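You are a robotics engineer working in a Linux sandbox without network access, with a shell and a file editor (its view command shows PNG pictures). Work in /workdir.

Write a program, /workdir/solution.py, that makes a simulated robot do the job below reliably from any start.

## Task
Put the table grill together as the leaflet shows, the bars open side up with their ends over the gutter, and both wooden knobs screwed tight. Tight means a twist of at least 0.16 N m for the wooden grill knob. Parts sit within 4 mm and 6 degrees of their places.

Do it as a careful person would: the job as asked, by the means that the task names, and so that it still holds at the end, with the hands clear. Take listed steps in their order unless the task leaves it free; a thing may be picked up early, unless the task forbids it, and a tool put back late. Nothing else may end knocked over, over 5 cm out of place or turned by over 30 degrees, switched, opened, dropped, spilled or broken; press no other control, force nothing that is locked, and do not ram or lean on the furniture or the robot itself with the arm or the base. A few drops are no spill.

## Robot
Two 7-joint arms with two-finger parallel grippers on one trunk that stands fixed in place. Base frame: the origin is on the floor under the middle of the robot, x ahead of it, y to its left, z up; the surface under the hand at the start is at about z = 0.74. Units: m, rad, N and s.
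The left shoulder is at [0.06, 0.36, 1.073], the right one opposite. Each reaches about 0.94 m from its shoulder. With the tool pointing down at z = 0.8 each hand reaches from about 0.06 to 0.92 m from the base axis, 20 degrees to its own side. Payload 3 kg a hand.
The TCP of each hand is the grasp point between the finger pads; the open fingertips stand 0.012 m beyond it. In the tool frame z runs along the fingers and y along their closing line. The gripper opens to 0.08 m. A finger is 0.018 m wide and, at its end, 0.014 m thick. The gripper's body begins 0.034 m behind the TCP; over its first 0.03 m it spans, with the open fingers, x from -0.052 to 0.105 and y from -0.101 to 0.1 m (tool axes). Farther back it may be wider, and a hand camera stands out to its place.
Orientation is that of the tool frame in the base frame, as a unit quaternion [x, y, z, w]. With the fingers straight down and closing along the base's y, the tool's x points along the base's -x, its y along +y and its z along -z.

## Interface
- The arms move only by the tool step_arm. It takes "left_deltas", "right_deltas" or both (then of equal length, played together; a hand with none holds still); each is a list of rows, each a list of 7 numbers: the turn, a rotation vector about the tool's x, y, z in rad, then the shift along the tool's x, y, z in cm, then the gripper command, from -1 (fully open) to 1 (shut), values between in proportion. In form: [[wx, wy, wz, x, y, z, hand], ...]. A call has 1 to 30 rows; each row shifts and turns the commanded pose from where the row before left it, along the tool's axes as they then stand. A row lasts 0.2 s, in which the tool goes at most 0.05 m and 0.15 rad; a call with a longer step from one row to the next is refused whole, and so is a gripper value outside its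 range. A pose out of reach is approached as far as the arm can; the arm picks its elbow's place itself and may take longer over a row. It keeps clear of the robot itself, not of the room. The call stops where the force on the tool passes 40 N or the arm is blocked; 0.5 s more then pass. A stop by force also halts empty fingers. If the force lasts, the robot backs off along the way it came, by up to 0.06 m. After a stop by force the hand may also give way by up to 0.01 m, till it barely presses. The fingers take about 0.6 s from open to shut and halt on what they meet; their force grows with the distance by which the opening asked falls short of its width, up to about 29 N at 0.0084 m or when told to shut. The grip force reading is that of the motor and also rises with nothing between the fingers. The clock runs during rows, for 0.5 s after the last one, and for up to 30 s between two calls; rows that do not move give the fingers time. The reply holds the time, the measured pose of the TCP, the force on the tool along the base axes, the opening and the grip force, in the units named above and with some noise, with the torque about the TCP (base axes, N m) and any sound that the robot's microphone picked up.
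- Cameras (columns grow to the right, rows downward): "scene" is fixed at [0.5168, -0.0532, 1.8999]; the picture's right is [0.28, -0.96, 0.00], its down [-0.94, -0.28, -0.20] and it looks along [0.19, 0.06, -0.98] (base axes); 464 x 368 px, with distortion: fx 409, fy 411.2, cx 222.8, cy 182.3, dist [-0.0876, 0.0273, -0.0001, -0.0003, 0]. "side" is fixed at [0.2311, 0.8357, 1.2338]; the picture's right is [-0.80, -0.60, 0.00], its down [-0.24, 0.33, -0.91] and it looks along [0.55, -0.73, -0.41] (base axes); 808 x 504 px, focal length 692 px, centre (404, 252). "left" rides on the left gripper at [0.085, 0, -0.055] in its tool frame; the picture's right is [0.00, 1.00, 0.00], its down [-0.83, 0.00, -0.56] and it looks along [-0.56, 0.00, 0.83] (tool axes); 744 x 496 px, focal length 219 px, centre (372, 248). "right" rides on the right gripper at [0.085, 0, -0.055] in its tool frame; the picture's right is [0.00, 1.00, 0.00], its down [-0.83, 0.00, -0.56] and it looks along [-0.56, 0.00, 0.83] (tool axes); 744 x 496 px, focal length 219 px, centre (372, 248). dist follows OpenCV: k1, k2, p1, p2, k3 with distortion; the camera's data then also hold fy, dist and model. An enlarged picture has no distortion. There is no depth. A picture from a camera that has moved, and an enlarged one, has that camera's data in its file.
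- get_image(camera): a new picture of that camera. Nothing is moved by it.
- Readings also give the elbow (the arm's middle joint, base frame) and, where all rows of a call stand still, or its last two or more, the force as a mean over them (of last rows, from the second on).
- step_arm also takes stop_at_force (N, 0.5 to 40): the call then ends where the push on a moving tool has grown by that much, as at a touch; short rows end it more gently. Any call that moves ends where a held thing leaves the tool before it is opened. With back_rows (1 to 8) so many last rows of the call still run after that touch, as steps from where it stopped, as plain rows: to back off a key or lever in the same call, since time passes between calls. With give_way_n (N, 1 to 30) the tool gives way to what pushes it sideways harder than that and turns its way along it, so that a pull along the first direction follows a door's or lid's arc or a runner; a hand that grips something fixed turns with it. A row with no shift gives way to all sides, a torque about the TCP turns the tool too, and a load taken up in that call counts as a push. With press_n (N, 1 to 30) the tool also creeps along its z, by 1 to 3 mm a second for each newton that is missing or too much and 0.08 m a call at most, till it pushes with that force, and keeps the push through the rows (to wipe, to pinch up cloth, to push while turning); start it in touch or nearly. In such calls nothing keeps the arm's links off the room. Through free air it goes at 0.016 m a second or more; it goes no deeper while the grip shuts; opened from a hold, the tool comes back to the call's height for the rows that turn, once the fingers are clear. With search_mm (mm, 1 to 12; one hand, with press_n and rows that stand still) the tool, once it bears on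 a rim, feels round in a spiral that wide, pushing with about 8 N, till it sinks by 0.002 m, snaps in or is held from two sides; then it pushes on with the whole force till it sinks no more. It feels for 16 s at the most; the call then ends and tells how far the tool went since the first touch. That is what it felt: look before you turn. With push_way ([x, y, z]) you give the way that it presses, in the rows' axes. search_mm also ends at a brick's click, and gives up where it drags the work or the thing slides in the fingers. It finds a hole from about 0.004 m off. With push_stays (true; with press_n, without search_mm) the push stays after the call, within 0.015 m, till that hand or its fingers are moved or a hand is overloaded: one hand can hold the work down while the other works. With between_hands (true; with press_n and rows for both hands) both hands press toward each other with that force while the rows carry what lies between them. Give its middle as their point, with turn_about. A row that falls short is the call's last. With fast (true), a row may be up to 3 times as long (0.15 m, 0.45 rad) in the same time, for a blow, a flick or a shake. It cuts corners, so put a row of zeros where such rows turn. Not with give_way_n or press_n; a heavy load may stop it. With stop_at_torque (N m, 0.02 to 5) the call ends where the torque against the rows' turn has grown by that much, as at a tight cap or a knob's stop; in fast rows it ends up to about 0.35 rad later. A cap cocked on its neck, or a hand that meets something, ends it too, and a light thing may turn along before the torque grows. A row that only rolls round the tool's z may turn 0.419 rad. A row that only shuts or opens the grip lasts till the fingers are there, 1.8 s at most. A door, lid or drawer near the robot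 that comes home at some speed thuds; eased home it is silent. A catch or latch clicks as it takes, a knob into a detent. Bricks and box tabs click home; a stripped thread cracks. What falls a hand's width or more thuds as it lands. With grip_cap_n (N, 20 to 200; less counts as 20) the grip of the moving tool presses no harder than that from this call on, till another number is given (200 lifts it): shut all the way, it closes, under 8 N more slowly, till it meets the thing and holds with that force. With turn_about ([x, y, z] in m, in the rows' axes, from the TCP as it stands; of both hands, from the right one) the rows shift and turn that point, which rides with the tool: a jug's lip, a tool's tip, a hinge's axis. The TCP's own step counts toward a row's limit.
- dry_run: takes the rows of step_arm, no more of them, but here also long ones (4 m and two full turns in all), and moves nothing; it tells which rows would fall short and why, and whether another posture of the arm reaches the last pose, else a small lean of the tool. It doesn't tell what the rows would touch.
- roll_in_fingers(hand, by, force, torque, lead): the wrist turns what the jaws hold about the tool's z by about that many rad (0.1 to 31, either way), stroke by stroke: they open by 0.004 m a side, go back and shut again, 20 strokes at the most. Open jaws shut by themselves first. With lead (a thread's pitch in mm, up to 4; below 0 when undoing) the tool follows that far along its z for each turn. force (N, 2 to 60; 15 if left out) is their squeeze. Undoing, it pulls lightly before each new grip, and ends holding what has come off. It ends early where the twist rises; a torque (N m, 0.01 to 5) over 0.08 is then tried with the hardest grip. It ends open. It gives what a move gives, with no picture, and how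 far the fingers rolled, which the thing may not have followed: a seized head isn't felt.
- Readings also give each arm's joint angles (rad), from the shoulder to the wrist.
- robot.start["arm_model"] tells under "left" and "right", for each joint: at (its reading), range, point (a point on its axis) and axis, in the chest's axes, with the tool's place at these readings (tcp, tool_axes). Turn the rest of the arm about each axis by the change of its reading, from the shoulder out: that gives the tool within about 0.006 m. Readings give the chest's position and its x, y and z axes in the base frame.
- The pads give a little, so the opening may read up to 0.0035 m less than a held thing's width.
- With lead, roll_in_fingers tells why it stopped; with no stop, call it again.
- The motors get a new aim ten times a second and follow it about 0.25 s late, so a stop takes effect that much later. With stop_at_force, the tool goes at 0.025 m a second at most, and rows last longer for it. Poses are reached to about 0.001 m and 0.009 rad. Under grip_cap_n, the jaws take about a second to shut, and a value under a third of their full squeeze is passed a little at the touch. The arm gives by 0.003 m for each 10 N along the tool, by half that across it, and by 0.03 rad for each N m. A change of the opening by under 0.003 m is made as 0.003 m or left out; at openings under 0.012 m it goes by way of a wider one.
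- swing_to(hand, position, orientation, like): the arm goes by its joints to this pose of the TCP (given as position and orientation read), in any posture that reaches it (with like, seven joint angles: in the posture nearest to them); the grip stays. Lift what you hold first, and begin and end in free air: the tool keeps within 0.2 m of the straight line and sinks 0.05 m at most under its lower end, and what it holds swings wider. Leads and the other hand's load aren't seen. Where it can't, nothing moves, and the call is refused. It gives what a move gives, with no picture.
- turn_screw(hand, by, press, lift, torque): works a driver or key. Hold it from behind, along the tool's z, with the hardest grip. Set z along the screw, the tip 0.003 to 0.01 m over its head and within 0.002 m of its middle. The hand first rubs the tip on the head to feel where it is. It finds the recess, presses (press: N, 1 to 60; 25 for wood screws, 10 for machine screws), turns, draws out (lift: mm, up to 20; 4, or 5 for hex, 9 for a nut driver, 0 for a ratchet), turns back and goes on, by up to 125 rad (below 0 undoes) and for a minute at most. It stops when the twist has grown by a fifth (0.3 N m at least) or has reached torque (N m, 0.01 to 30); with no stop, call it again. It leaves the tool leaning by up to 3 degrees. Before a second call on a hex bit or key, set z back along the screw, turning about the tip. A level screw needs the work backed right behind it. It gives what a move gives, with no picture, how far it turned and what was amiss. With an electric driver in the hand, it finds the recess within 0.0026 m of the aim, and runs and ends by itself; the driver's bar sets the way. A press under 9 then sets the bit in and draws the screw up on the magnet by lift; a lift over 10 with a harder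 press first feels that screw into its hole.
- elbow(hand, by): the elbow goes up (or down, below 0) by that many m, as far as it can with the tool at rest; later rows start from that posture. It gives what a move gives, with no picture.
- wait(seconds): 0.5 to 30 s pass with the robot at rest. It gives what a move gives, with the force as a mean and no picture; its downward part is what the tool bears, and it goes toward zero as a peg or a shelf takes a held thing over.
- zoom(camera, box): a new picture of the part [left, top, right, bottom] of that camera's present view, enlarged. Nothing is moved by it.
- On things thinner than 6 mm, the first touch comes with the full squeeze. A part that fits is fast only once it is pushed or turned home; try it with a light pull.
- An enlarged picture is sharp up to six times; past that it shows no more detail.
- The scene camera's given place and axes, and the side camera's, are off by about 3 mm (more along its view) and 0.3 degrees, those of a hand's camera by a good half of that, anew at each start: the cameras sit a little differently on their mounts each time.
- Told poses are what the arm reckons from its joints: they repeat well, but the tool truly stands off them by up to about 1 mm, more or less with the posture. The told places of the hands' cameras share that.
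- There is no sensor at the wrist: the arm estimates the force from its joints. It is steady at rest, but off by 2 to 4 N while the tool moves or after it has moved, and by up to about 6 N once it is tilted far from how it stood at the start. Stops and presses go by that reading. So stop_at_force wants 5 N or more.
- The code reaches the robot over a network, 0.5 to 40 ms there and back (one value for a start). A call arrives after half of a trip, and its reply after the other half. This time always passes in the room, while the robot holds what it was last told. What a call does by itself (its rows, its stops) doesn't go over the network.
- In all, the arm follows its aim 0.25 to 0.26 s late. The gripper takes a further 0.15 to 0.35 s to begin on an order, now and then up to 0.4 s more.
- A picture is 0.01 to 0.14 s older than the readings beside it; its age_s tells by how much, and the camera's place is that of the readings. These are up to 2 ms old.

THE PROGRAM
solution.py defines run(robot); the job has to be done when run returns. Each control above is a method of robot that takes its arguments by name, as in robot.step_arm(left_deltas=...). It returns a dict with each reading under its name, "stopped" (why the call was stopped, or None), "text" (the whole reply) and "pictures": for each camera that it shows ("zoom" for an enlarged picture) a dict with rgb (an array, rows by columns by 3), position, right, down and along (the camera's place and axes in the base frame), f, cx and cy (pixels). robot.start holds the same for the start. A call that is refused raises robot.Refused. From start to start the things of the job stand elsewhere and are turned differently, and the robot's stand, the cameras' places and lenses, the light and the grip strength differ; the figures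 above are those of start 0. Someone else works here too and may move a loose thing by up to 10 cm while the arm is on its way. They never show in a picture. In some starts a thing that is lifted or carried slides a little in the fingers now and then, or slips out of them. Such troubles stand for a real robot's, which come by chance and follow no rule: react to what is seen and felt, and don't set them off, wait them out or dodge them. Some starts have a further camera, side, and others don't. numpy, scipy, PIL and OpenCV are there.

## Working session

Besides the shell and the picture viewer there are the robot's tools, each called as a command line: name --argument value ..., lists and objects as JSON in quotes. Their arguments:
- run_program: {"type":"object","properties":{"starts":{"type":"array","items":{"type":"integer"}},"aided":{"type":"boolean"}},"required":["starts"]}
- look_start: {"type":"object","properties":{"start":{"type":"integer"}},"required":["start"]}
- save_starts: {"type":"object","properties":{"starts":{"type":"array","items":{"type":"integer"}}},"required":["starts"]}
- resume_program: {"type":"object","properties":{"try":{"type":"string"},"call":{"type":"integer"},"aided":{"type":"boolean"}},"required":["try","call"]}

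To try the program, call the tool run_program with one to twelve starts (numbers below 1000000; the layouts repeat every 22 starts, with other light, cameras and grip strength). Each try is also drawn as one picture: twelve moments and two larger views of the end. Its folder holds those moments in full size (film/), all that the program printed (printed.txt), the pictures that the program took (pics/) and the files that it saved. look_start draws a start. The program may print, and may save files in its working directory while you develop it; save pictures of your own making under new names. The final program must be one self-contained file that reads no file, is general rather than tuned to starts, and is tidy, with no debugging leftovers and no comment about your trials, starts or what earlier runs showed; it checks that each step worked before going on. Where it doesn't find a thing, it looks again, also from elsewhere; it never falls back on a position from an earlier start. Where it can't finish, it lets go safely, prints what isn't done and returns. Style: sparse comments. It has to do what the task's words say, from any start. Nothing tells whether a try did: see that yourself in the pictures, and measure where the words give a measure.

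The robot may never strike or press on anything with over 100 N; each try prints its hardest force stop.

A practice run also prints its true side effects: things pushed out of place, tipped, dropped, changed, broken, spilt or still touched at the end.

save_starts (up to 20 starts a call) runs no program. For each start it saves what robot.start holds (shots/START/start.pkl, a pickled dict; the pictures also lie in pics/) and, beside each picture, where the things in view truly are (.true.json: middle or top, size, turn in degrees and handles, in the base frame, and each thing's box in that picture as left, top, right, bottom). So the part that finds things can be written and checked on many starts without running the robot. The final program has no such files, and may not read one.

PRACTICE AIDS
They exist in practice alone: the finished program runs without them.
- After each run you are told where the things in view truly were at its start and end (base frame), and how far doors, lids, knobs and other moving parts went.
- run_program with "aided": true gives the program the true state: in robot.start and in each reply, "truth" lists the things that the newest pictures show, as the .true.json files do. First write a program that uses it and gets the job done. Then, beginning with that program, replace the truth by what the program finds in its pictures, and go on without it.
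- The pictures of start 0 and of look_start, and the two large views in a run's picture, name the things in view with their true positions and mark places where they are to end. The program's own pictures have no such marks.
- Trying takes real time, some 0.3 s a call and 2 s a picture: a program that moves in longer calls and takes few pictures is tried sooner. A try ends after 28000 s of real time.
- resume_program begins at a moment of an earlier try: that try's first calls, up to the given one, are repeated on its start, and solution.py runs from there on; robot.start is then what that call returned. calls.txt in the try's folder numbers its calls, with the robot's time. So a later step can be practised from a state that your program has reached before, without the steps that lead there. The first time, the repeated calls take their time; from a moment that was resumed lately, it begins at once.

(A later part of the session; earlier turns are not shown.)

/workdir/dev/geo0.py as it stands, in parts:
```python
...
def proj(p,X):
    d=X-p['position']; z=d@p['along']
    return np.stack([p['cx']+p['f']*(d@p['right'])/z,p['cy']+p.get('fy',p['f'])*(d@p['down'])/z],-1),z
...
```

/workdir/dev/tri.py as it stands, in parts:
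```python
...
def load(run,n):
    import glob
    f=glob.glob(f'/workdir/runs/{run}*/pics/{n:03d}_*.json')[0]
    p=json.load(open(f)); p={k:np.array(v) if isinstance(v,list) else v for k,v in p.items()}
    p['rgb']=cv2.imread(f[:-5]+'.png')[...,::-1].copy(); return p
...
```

View /workdir/out/m1.png

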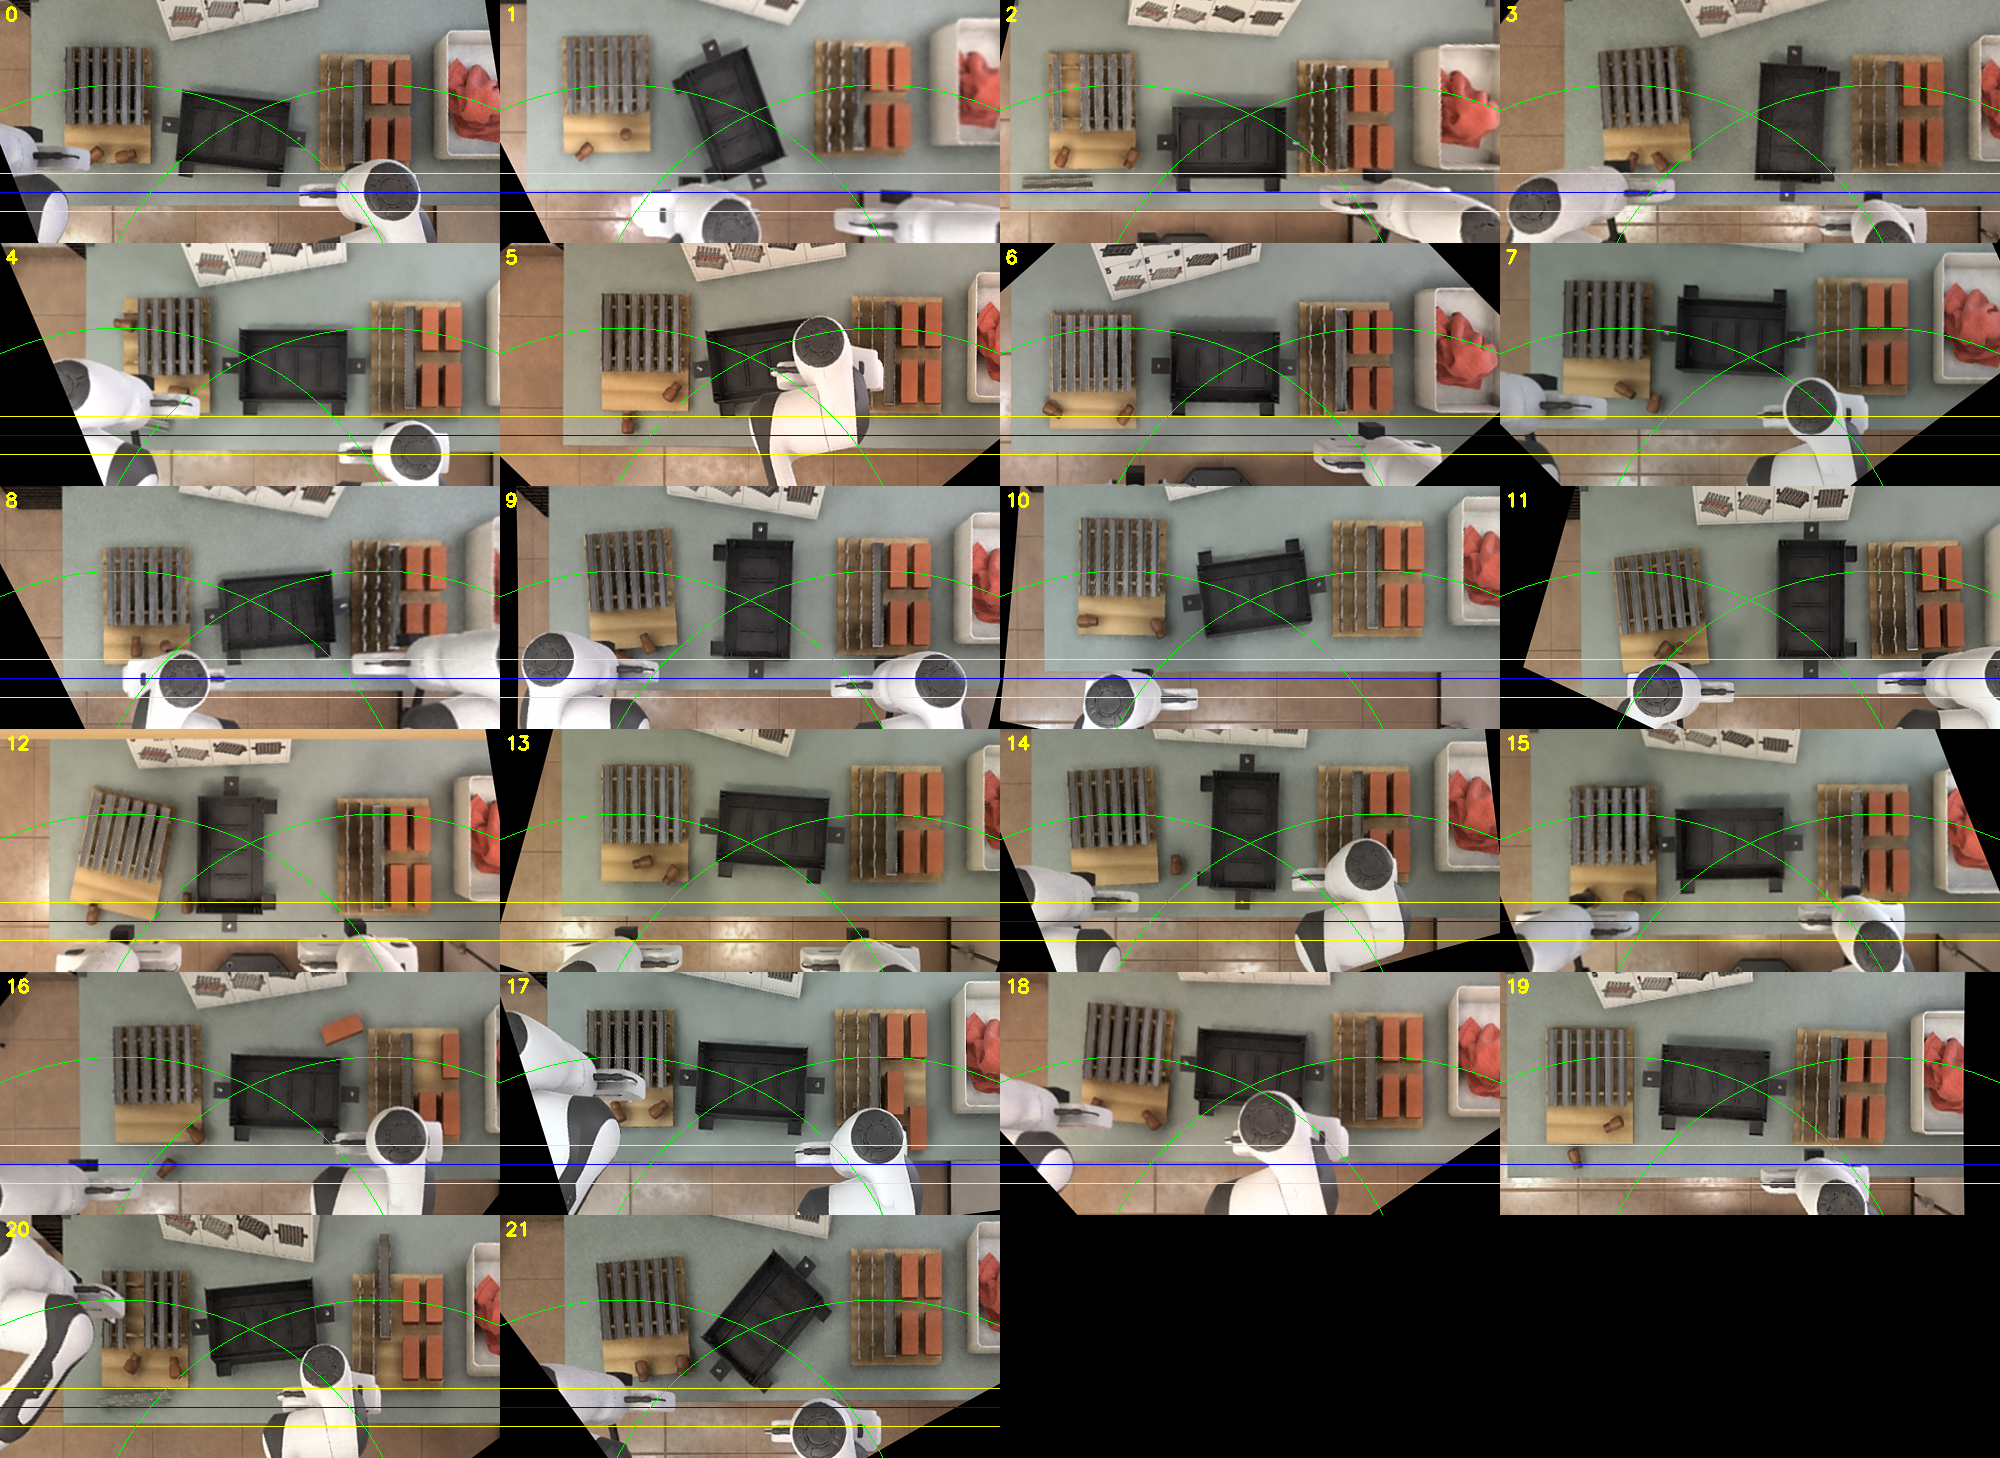

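```bash
cd /workdir; python3 - <<'E'
import sys; sys.path.insert(0,'dev')
from tri import *
from geo0 import proj
from scipy.spatial.transform import Rotation as R
def view(n,yaw,ax,xr,zr,res):
    p=load('007',n); M=R.from_euler('z',yaw,degrees=True).as_matrix()@np.diag([-1.,1,-1])
    A,Z=np.meshgrid(np.arange(*xr,res),np.arange(*zr,res))
    L=np.zeros(A.shape+(3,)); L[...,ax]=A; L[...,2]=Z
    uv,_=proj(p,L/1000@M.T+[0.52,-0.05,1.05])
    im=cv2.remap(p['rgb'][...,::-1].copy(),uv[...,0].astype('f4'),uv[...,1].astype('f4'),cv2.INTER_CUBIC)
    im=(255*(im/255.)**.6).astype('u1')
    for a in range(xr[0],xr[1],10):
        x=int((a-xr[0])/res); cv2.line(im,(x,0),(x,2000),(0,255,255) if a%50==0 else (0,160,0),1); cv2.putText(im,str(a),(x,12),0,.35,(0,0,255))
    for a in range(zr[0],zr[1],10):
        x=int((a-zr[0])/res); cv2.line(im,(0,x),(2000,x),(0,255,255) if a%50==0 else (0,160,0),1); cv2.putText(im,str(a),(0,x),0,.35,(0,0,255))
    return im
a=view(4,0,0,(-70,120),(-110,20),.2); b=view(9,80,1,(-60,60),(-60,20),.125)
cv2.imwrite('out/m1.png',np.hstack([a[:640],b[:640]]))
E
```

```text
(no output)
```

View /workdir/out/m1.png

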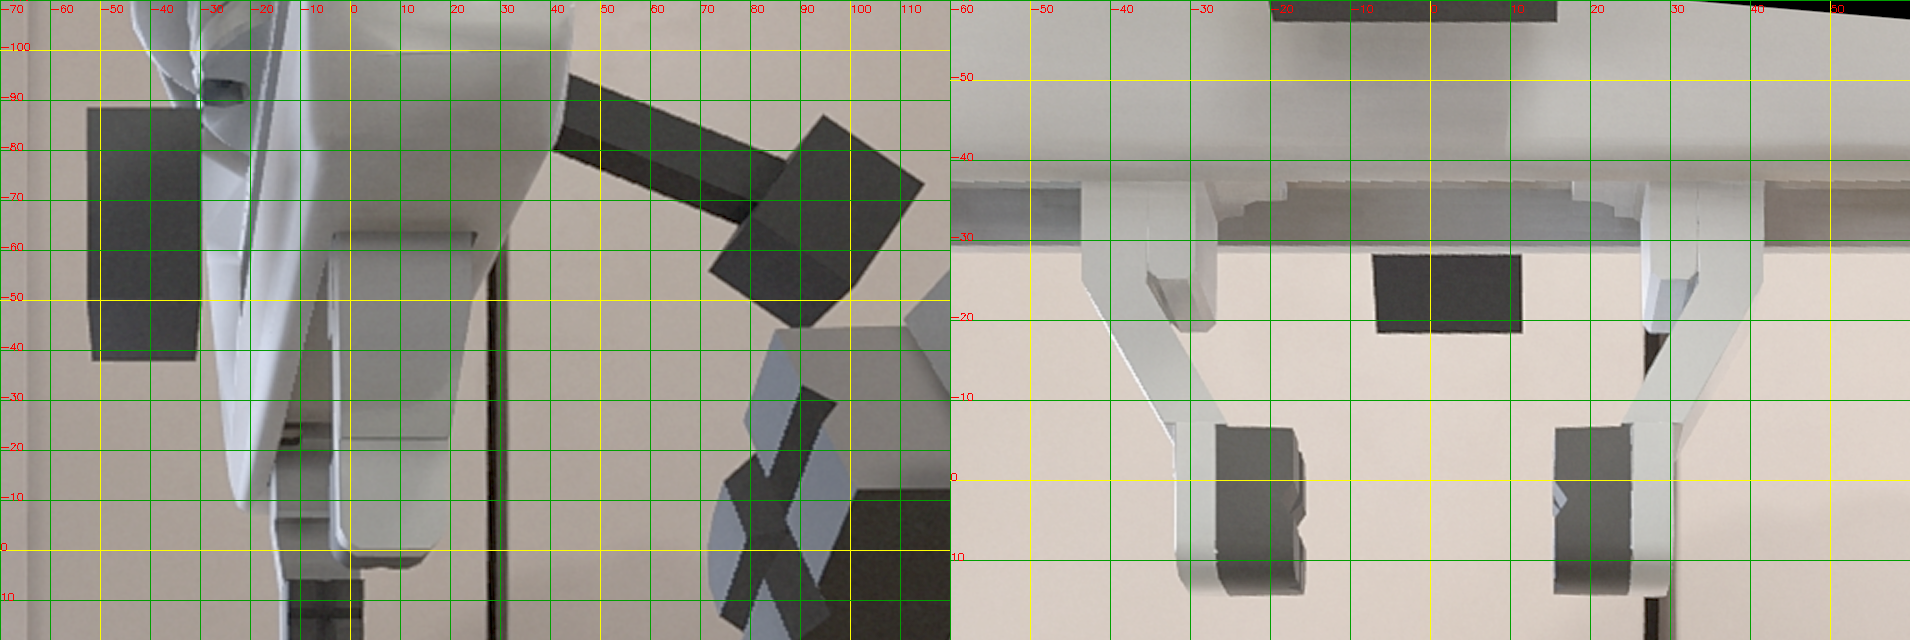

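```bash
cd /workdir; ls; ls dev runs out; cat dev/probe_lib.py
```

```text
dev
out
pics
runs
shots
solution.py
start0
dev:
fit_body.py
fit_body2.py
fit_parts.py
fitgeo.py
geo0.py
mont.py
probe_lib.py
summ.py
summ2.py
tri.py

out:
m1.png
m2.png
p_bar.png
p_bar2.png
p_bearer.png
p_gutter.png
p_gutter2.png
p_knob.png
summ.txt

runs:
003_start0
004_start0
005_start0
006_start0
007_start0
008_start7
import numpy as np, cv2, time, pickle, os
from scipy.spatial.transform import Rotation as R
np.set_printoptions(precision=4,suppress=True,linewidth=200)
def pose(r,h):
    T=np.eye(4); T[:3,:3]=R.from_quat(r[h+'_orientation']).as_matrix(); T[:3,3]=r[h+'_position']; return T
def down(p,yaw=0,pitch=0):
    T=np.eye(4); T[:3,:3]=R.from_euler('z',yaw,degrees=True).as_matrix()@R.from_euler('y',-pitch,degrees=True).as_matrix()@np.diag([-1.,1,-1]); T[:3,3]=p; return T
def rows(A,B,g,step=0.04,turn=0.14):
    rv=R.from_matrix(A[:3,:3].T@B[:3,:3]).as_rotvec(); d=B[:3,3]-A[:3,3]
    n=max(1,int(np.ceil(max(np.linalg.norm(d)/step,np.linalg.norm(rv)/turn))))
    out=[]; M=A[:3,:3]
    for i in range(n):
        out.append([*(rv/n),*(M.T@d/n*100),g]); M=M@R.from_rotvec(rv/n).as_matrix()
    return [[float(x) for x in r] for r in out]
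class P:
    def __init__(s,robot): s.robot=robot; s.r=robot.start; s.g={'left':-1,'right':-1}; s.log=[]
    def go(s,h,B,g=None,tag='',**kw):
        if g is not None: s.g[h]=g
        rr=rows(pose(s.r,h),B,s.g[h],kw.pop('step',0.04),kw.pop('turn',0.14))
        for i in range(0,len(rr),30):
            t=time.time()
            s.r=s.robot.step_arm(**{h+'_deltas':rr[i:i+30]},**kw)
        T=pose(s.r,h)
        print(tag,h,len(rr),'rows t',s.r['time_s'],'err mm',(T[:3,3]-B[:3,3])*1000,'rot',R.from_matrix(T[:3,:3]@B[:3,:3].T).as_rotvec(),s.r['stopped'],list(s.r['pictures']),'real %.1f'%(time.time()-t), 'F',s.r[h+'_contact_force'],'w',s.r[h+'_grip_width'],s.r[h+'_finger_force'])
        if np.linalg.norm(T[:3,3]-B[:3,3])>0.004: print('   !!',[l for l in s.r['text'].split('\n') if not l.startswith(('left_','right_','chest','time'))], s.r[h+'_joint angles'])
        return s.r
    def zoomat(s,cam,X,z,pic=None):
        p=pic or s.pic(cam)
        d=np.array(X)-p['position']; u=p['cx']+p['f']*(d@p['right'])/(d@p['along']); v=p['cy']+p['f']*(d@p['down'])/(d@p['along'])
        H,W=p['rgb'].shape[:2]; w=W/z/2; h=H/z/2
        u=np.clip(u,w,W-w); v=np.clip(v,h,H-h)
        r=s.robot.zoom(camera=cam,box=[int(u-w),int(v-h),int(u+w),int(v+h)])
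        return r['pictures']['zoom']
    def pic(s,cam):
        r=s.robot.get_image(camera=cam); return r['pictures'][cam]
```

```bash
cd /workdir; cat dev/geo0.py dev/fitgeo.py dev/fit_body.py dev/fit_parts.py dev/tri.py dev/mont.py
```

```text
import numpy as np, cv2
from scipy.spatial import ConvexHull
from scipy.spatial.transform import Rotation as Rot
from scipy.ndimage import gaussian_filter1d
def prism(axis,span,poly):
    return np.array([np.insert(np.array(p,float),axis,s) for s in span for p in poly])
def box(x,y,z): return np.array([[a,b,c] for a in x for b in y for c in z],float)
def lathe(prof,c=(0,0),n=20):
    a=np.arange(n)*2*np.pi/n
    return np.array([[c[0]+r*np.cos(t),c[1]+r*np.sin(t),z] for r,z in prof for t in a])
class Solid:
    def __init__(s,pieces,step=3):
        s.pieces=pieces; planes=[]; rows=[]; off=0
        for V in pieces:
            H=ConvexHull(V); eq=H.equations; 
            planes.append(eq[np.unique(np.round(eq,4),axis=0,return_index=True)[1]])
            for f,(tri,nb) in enumerate(zip(H.simplices,H.neighbors)):
                for k in range(3):
                    c=eq[f,:3]@eq[nb[k],:3]
                    if nb[k]>f and c<0.9999:
                        i,j=np.delete(tri,k); n=max(1,int(np.linalg.norm(V[i]-V[j])/step))
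                        for t in (np.arange(n)+.5)/n: rows.append([off+i,off+j,t,c>0.93,*eq[f,:3],*eq[nb[k],:3]])
            off+=len(V)
        s.planes=planes; rows=np.array(rows); s.i,s.j=rows[:,:2].astype(int).T; s.t=rows[:,2:3]; s.smooth=rows[:,3]>0; s.n1=rows[:,4:7]; s.n2=rows[:,7:10]
        P,T=s.points(pieces)
        b=np.cross(T,s.n1); ang=(np.arange(24)+.5)*np.pi/12
        ring=P[:,None]+0.25*(np.cos(ang)[:,None]*s.n1[:,None]+np.sin(ang)[:,None]*b[:,None])
        cnt=s.inside(ring.reshape(-1,3)).reshape(len(P),-1).sum(1)
        keep=((cnt!=12)|s.smooth)&(cnt<24)
        for k in 'i j t smooth n1 n2'.split(): setattr(s,k,getattr(s,k)[keep])
        s.P,s.T=s.points(pieces); s.concave=cnt[keep]>12
    def points(s,pieces):
        V=np.vstack(pieces); d=V[s.j]-V[s.i]; return V[s.i]+s.t*d,d/np.linalg.norm(d,axis=1)[:,None]
    def inside(s,X):
        return np.any([(X@p[:,:3].T+p[:,3]<1e-6).all(1) for p in s.planes],0)
    def hides(s,eye,X,eps=0.15):
        D=X-eye; out=np.zeros(len(X),bool)
        for p in s.planes:
            a=p[:,:3]@eye+p[:,3]+eps; b=D@p[:,:3].T
            with np.errstate(divide='ignore',invalid='ignore'): t=-a/b
            t0=np.where(b<0,t,0).max(1); t1=np.where(b>=0,t,1).min(1)
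            out|=np.maximum(t0,0)<np.minimum(t1,1)
        return out
    def visible(s,eye):
        v=eye-s.P; sil=(v*s.n1).sum(1)*(v*s.n2).sum(1)<0
        return ~s.hides(eye,s.P)&(~s.smooth|sil)
def proj(p,X):
    d=X-p['position']; z=d@p['along']
    return np.stack([p['cx']+p['f']*(d@p['right'])/z,p['cy']+p.get('fy',p['f'])*(d@p['down'])/z],-1),z
def peaks(img,uv,tn,rng,K=6):
    nr=np.stack([-tn[:,1],tn[:,0]],1); o=np.arange(-rng-2,rng+3)
    prof=0
    for t in (-3,-1.5,0,1.5,3):
        Q=(uv[:,None]+t*tn[:,None]+o[None,:,None]*nr[:,None]).astype(np.float32)
        prof=prof+cv2.remap(img,Q[...,0],Q[...,1],cv2.INTER_LINEAR,borderMode=cv2.BORDER_REPLICATE)/5
    g=np.linalg.norm(prof[:,2:]-prof[:,:-2],axis=2)/2
    l,m,r=g[:,:-2],g[:,1:-1],g[:,2:]
    s=np.where((m>l)&(m>=r),m,0); d=o[2:-2]+np.clip(0.5*(l-r)/np.minimum(l-2*m+r,-1e-6),-.5,.5)
    idx=np.argsort(-s,1)[:,:K]
    return np.take_along_axis(d,idx,1),np.take_along_axis(s,idx,1),nr
def prep(p): return cv2.GaussianBlur(np.sqrt(p['rgb'].astype(np.float32)+4)*16,(0,0),0.8)
import sys,glob; sys.path.insert(0,'/workdir/dev')
from geo0 import *; from tri import load
from mont import mont
np.set_printoptions(precision=2,suppress=True,linewidth=200)
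def mask_fingers(p,uv,hand):
    if not hand: return np.ones(len(uv),bool)
    x=(uv[:,0]-p['cx'])/p['f']*219; y=(uv[:,1]-p['cy'])/p['f']*219
    return ~((y>185)|((y>60)&(abs(x)>80)&(abs(x)<135+(y-60)*1.1)))
def fit(model,P0,free,poses,views,iters=(8,6,4,3,2,1.5,1.2,1,1),step=3,blockers=(),show=None,zfree=False):
    """views: list of (pic,hand). poses: list of [x,y,z,yaw] mm/rad"""
    P=dict(P0); poses=np.array(poses,float); nv=len(views); cams=np.zeros((nv,6)); hands={'left':np.zeros(6),'right':np.zeros(6),'':np.zeros(6)}
    imgs=[prep(p) for p,h in views]
    groups={}
    gid=[groups.setdefault(tuple(np.round(p['position'],4)),len(groups)) for p,h in views]; ng=len(groups)
    x=np.r_[[P[k] for k in free],poses.ravel(),np.zeros(12),np.zeros(6*ng)]
    nf=len(free); npz=poses.size; x0=x.copy()
    sig=np.r_[np.full(nf,5.),np.tile([3,3,0.5 if zfree else 0.02,0.05],len(poses)),np.tile([1.5]*3+[.003]*3,2),np.zeros(6*ng)]
    for v,(p,h) in enumerate(views): sig[nf+npz+12+6*gid[v]:][:6]=[.4]*3+[.0006]*3 if h else [3]*3+[.006]*3
    def cam(x,v):
        p,h=views[v]; c=x[nf+npz+12+6*gid[v]:][:6].copy()
        if h: c+=x[nf+npz+(6 if h=='left' else 0):][:6]
        M=np.stack([p['right'],p['down'],p['along']],1); M2=M@Rot.from_rotvec(c[3:]).as_matrix()
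        return dict(p,position=p['position']*1000+M@c[:3],right=M2[:,0],down=M2[:,1],along=M2[:,2],cx=p['cx']-0.5,cy=p['cy']-0.5)
    def pars(x): return dict(P,**dict(zip(free,x[:nf])))
    def place(x,k,X):
        q=x[nf+4*k:][:4]; return X@Rot.from_euler('z',q[3]).as_matrix().T+q[:3]
    def unplace(x,k,X):
        q=x[nf+4*k:][:4]; return (X-q[:3])@Rot.from_euler('z',q[3]).as_matrix()
    for it,sg in enumerate(iters):
        S=Solid(model(pars(x)),step); obs=[]
        for v,(p,h) in enumerate(views):
            c=cam(x,v)
            for k in range(len(poses)):
                vis=S.visible(unplace(x,k,c['position'])); W=place(x,k,S.P)
                for k2 in range(len(poses)):
                    if k2!=k: vis&=~S.hides(unplace(x,k2,c['position']),unplace(x,k2,W))
                uv,z=proj(c,W); H,Wd=p['rgb'].shape[:2]
                vis&=(z>10)&(uv>8).all(1)&(uv[:,0]<Wd-8)&(uv[:,1]<H-8)&mask_fingers(p,uv,h)
                idx=np.flatnonzero(vis)
                if len(idx)<5: continue
                tn=proj(c,place(x,k,S.P[idx]+S.T[idx]*.1))[0]-uv[idx]; tn/=np.linalg.norm(tn,axis=1)[:,None]
                d,s,nr=peaks(imgs[v],uv[idx],tn,int(3*sg+2))
                w=np.sqrt(np.clip((s-0.6)/2.5,0,9))*np.exp(-d**2/2/sg**2); tot=w.sum(1)
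                obs.append((v,k,idx,uv[idx],nr,(w*d).sum(1)/np.maximum(tot,1e-9),tot/(tot+0.3)))
        def res(x):
            Q=S.points(model(pars(x)))[0]
            return np.concatenate([np.sqrt(w)*(((proj(cam(x,v),place(x,k,Q[idx]))[0]-uv)*nr).sum(1)-d)/3 for v,k,idx,uv,nr,d,w in obs]+[(x-x0)/sig])
        r=res(x); J=np.stack([(res(x+np.eye(len(x))[i]*sig[i]*1e-3)-r)/1e-3 for i in range(len(x))],1)
        J[:-len(x),:nf]*=(it>=10); C=np.linalg.inv(J.T@J); x=x-1.3*sig*(C@J.T@r)
    print(' '.join('%s=%.1f(%.1f)'%(k,a,5*np.sqrt(C[i,i])) for i,(k,a) in enumerate(zip(free,x))))
    print('poses',x[nf:nf+npz].reshape(-1,4)*[1,1,1,57.3]); print('hands',x[nf+npz:][:12].reshape(2,6)*[1,1,1,57.3,57.3,57.3]); print('match',np.concatenate([o[6] for o in obs]).mean())
    if show:
        ims=[]
        for v in show:
            im=(255*(views[v][0]['rgb'][...,::-1]/255.)**0.6).astype(np.uint8).copy()
            for o in obs:
                if o[0]==v:
                    for (a,b),w in zip(o[3],o[6]): cv2.circle(im,(int(a*16),int(b*16)),20,(0,255,0) if w>.4 else (0,0,255),-1,cv2.LINE_AA,4)
            ims.append(im)
        mont(ims,'/workdir/out/m1.png',3,660,440)
    return pars(x),[cam(x,v) for v in range(nv)],x[nf:nf+npz].reshape(-1,4)
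from fitgeo import *
def body(P):
    g=type('G',(),P); out=[box((-g.Lo,g.Lo),(-g.Wb,g.Wb),(g.z0,g.zf))]
    out+= [box((-g.Li,g.Li),(g.Wi,g.Wo),(g.zf,g.zb)),box((-g.Li,g.Li),(-g.Wo,-g.Wi),(g.zf,g.zfr))]
    for s in (-1,1):
        m=np.array([s,1,1])
        side=[box((g.Li,g.Lo),(-g.We,g.We),(g.zf,g.ze)),box((g.Lo,g.Le),(-g.ew,g.ew),(g.ez0,g.ez1)),
          lathe([(g.sr,g.ez1),(g.sr,g.sz1),(g.sr2,g.sz2)],(g.su,0)),
          box((g.b0,g.b1),(-g.bv,-g.Wo),(g.bz0,g.bz1)),box((g.b2,g.b1),(-g.bv2,-g.Wo),(g.bz1,g.bz2)),
          prism(0,(g.b0,g.b1),[(-g.l0,g.bz1),(-g.bv,g.bz1),(-g.l1,g.lz),(-g.l2,g.lz),(-g.l3,g.lz2)])]
        for t,zs in ((-1,g.sf),(1,g.sb)):
            side.append(lathe([(g.fr,0),(g.fr2,g.z0)],(g.fu,t*g.fv)))
            side.append(box((g.s0,g.Li),(t*g.sv-g.sw,t*g.sv+g.sw),(zs-g.st,zs)))
            for e in (-1,1):
                side.append(prism(0,(g.s0,g.Li),[(t*g.sv+e*a,b) for a,b in [(g.sg,zs),(g.sw,zs),(g.sw,g.sz),(g.sg2,g.sz),(g.sg,g.szc)]]))
        for c in (0.5,1.5):
            for e in (-1,1):
                side.append(prism(1,(-g.rv,g.rv),[(c*g.pitch+e*a,b) for a,b in [(g.r0,g.zf),(g.r1,g.zf),(g.r1,g.rz),(g.r2,g.rz)]]))
        out+=[V*m for V in side]
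        out.append(prism(0,(-g.ru,g.ru),[(s*a,b) for a,b in [(g.q0,g.zf),(g.q1,g.zf),(g.q1,g.rz),(g.q2,g.rz)]]))
    return out
P=dict(Lo=142.8,Li=139.8,Wb=88,Wi=85,Wo=88,We=88,z0=14,zf=18,zb=76,zfr=70,ze=82,Le=192,ew=20,ez0=59,ez1=62,sr=4,sr2=2.8,sz1=77.5,sz2=79,su=173,
 b0=100,b1=137,b2=134,bv=122,bv2=121,bz0=42,bz1=45,bz2=59,l0=119.5,l1=124,l2=123,l3=120.5,lz=59,lz2=52,sf=53,sb=59,fr=9,fr2=10,fu=126,fv=71,s0=130,sv=73,sw=7,st=4,sg=2.6,sg2=5.5,sz=82,szc=73,
 rv=45,pitch=63.5,r0=23.5,r1=28.5,r2=25.5,rz=26,ru=124,q0=56,q1=61,q2=58)
if __name__=='__main__':
    views=[(load('006',n),'right') for n in (4,5,6,7,8,12,13,14,15,20,21,22,23,26,27,28)]+[(load('006',n),'left') for n in (58,59,60)]+[(load('003',n),'') for n in (6,9,10,11,12)]
    P,_,_=fit(body,P,list(P),[[693.5,45,740,np.radians(-96)]],views,iters=(8,8,6,5,4,3,2,2,1.5,1.5,1.2,1,1),step=2,show=[1,2,5,6,9,10,13,22,23])
    print({k:round(float(v),1) for k,v in P.items()})
from fitgeo import *
def bearer(P):
    g=type('G',(),P); out=[]
    c=(np.arange(6)-2.5)*g.pitch
    for k in range(7):
        lo=[(-g.L,0),(-g.L,g.h)] if k==0 else [(c[k-1],0),(c[k-1],g.n),(c[k-1]+g.w,g.h)]
        hi=[(g.L,0),(g.L,g.h)] if k==6 else [(c[k],0),(c[k],g.n),(c[k]-g.w,g.h)]
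        out.append(prism(1,(-g.t,g.t),lo+hi))
    return out
def bar(P):
    g=type('G',(),P); out=[]
    for s in (-1,1):
        out.append(prism(0,(-g.L,g.L),[(0,0),(s*g.w,g.a),(s*g.wi,g.ai),(0,g.b)]))
        out.append(prism(0,(-g.L,g.L),[(s*g.w,g.a),(s*g.wi,g.ai),(s*g.wi,g.h),(s*g.w,g.h)]))
    return out
def gutter(P):
    g=type('G',(),P); out=[box((-g.L,g.L),(-g.w,g.w),(0,g.f))]
    for s in (-1,1):
        out+=[box((-g.L,g.L),(s*g.wi,s*g.w),(g.f,g.h)),box((s*g.Li,s*g.L),(-g.wi,g.wi),(g.f,g.h))]
    return out
def knob(P):
    g=type('G',(),P); m=lambda V:V[:,[2,0,1]]
    return [m(lathe([(g.r0,0),(g.r1,g.z1)],n=32)),m(lathe([(g.r1,g.z1),(g.R,g.z2),(g.R,g.z3),(g.r4,g.z4),(g.r5,g.h)],n=32))]
import sys
Rv=lambda *n:[(load('006',k),'right') for k in n]; Lv=lambda *n:[(load('006',k),'left') for k in n]; Fv=lambda *n:[(load('003',k),'') for k in n]
sched=(8,8,6,5,4,3,2,2,1.5,1.5,3,3,2,2,2,1.5,1.5,1.2,1,1)
w=sys.argv[1]
if w=='bearer':
    fit(bearer,dict(pitch=42,L=139,h=30,n=21,w=13,t=2),['pitch','n','w','t'],[[751,-209,751,0],[751,-246,751,0]],Rv(33,36,37,41,20,21)+Fv(11,13,7),iters=sched,step=2,show=[1,3,6],zfree=True)
if w=='bar':
    fit(bar,dict(L=98,w=12,wi=10.5,a=8.4,ai=9.2,b=1.8,h=17.4),['w','wi','a','ai','b','h'],[[815,305+38*k,757.4,0] for k in range(6)],Lv(48,53,45,50)+Fv(14,15,8),iters=sched,step=3,show=[0,1,4],zfree=True)
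if w=='gutter':
    fit(gutter,dict(L=132,w=14.5,wi=13,Li=130,f=2,h=22),['wi','Li','f'],[[751,-294,751,0]],Rv(33,36,37,41)+Fv(13,7),iters=sched,step=3,show=[0,3,4],zfree=True)
if w=='knob':
    P=dict(r0=11,r1=11,z1=18,R=16,z2=25,z3=45,r4=14,z4=50,r5=10,h=52)
    ps=[[x-26*np.cos(a),y-26*np.sin(a),767,a] for x,y,a in [(637,344,np.radians(107)),(637,431,np.radians(-51))]]
    fit(knob,P,[k for k in P if k not in 'h'],ps,Lv(46,47,51,52)+Fv(15,8),iters=(15,12)+sched,step=2,show=[0,1,2,3,4,5],zfree=True)
s2=(5,4,3,2,2,1.5,1.5,1.2,1,1,1.5,1.5,1.2,1.2,1,1,1,1)
if w=='bar2':
    fit(bar,dict(L=98,w=12,wi=10.7,a=9,ai=9.6,b=1.6,h=17.3),['wi','a','ai','b'],[[815.3+.2*k,305.3+38*k,757.4,np.radians(-.25)] for k in range(6)],Lv(48,53)+Fv(14,15),iters=s2,step=3,show=[0,1,3])
if w=='gutter2':
    fit(gutter,dict(L=132,w=14.5,wi=13.2,Li=130,f=1.5,h=22),['wi','Li','f'],[[751,-294.8,751,np.radians(-.34)]],Rv(33,36,37,41)+Fv(13,7),iters=s2,step=3,show=[0,3,4])
import json,numpy as np,cv2
np.set_printoptions(precision=1,suppress=True,linewidth=200)
def load(run,n):
    import glob
    f=glob.glob(f'/workdir/runs/{run}*/pics/{n:03d}_*.json')[0]
    p=json.load(open(f)); p={k:np.array(v) if isinstance(v,list) else v for k,v in p.items()}
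    p['rgb']=cv2.imread(f[:-5]+'.png')[...,::-1].copy(); return p
def ray(p,u,v):
    d=p['along']+p['right']*(u-p['cx'])/p['f']+p['down']*(v-p['cy'])/p['f']; return p['position'],d/np.linalg.norm(d)
def tri(rays):
    A=sum(np.eye(3)-np.outer(d,d) for o,d in rays); b=sum((np.eye(3)-np.outer(d,d))@o for o,d in rays)
    X=np.linalg.solve(A,b); return X,max(np.linalg.norm(np.cross(X-o,d)) for o,d in rays)
if __name__=='__main__':
    c=np.array([0.6935,0.045,0.74]); a=np.radians(-96); u=np.array([np.cos(a),np.sin(a),0]); v=np.array([-u[1],u[0],0])
    cell={4:(0,0),5:(1,0),6:(2,0),7:(0,1),8:(1,1),12:(2,1),13:(0,2),14:(1,2),15:(2,2),20:(0,3),21:(1,3),22:(2,3),26:(0,0)}
    def T(name,*obs):
        rays=[]
        for n,x,y in obs:
            p=load('006',n); s=744/660; rays.append(ray(p,(x-cell[n][0]*660)*s,(y-cell[n][1]*440)*s))
        X,e=tri(rays); d=(X-c)*1000; print(name,np.array([d@u,d@v,d[2]]),'%.1f'%(e*1000))
    T('endwall top front outer',(5,858,40),(13,478,1086),(21,874,1600))
    T('endwall top back outer',(4,306,311),(12,1528,646),(20,436,1598))
    T('front wall top at end',(5,940,66),(13,424,1104),(21,900,1548))
    T('back wall top at end',(4,322,276),(12,1570,664))
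    T('stud top',(8,890,693),(15,1668,959),(21,1302,1682))
    T('ear corner back',(8,891,737),(20,83,1673))
    T('ear corner front',(8,812,551),(21,1227,1673))
    T('slot F inner tip',(5,932,230),(13,342,1163),(21,962,1552))
    T('slot F outer tip',(5,903,136),(21,906,1556))
    T('slot F floor',(5,1078,205),(21,980,1472))
    T('slot B floor',(4,378,205),(20,338,1491))
    T('slot B inner tip',(4,340,253),(12,1657,724),(20,345,1553))
    T('slot B outer tip',(4,350,288),(12,1600,724),(20,402,1555))
    T('floor corner front',(5,1135,365),(21,985,1423))
    T('end rib front end',(6,1417,50),(13,146,1160),(21,1128,1356))
    T('long rib front end',(5,1175,277),(13,198,1148),(21,1075,1382))
    T('rib2 front',(6,1603,72),(14,1126,1068))
    T('rib2 back',(6,1596,335),(14,866,1068))
    T('rib3 front',(6,1635,75),(14,1123,1090))
    T('bracket lip tip outer',(13,541,1111),(21,762,1505))
    T('bracket lip tip inner',(13,461,1271),(21,687,1365))
    T('bracket endstop top',(13,524,1120),(21,770,1500))
import sys,cv2,numpy as np
def mont(files,out,cols,w,h,labels=None):
    ims=[]
    for i,f in enumerate(files):
        im=cv2.imread(f) if isinstance(f,str) else f
        if im is None: im=np.zeros((h,w,3),np.uint8)
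        s=min(w/im.shape[1],h/im.shape[0])
        im=cv2.resize(im,None,fx=s,fy=s,interpolation=cv2.INTER_AREA if s<1 else cv2.INTER_CUBIC)
        c=np.zeros((h,w,3),np.uint8); c[:min(h,im.shape[0]),:min(w,im.shape[1])]=im[:h,:w]
        if labels: cv2.putText(c,str(labels[i]),(5,20),0,0.6,(0,255,255),2)
        ims.append(c)
    while len(ims)%cols: ims.append(np.zeros((h,w,3),np.uint8))
    cv2.imwrite(out,np.vstack([np.hstack(ims[i:i+cols]) for i in range(0,len(ims),cols)]))
if __name__=='__main__':
    mont(sys.argv[5:],sys.argv[1],int(sys.argv[2]),int(sys.argv[3]),int(sys.argv[4]),[f.split('/')[-1] for f in sys.argv[5:]])
```

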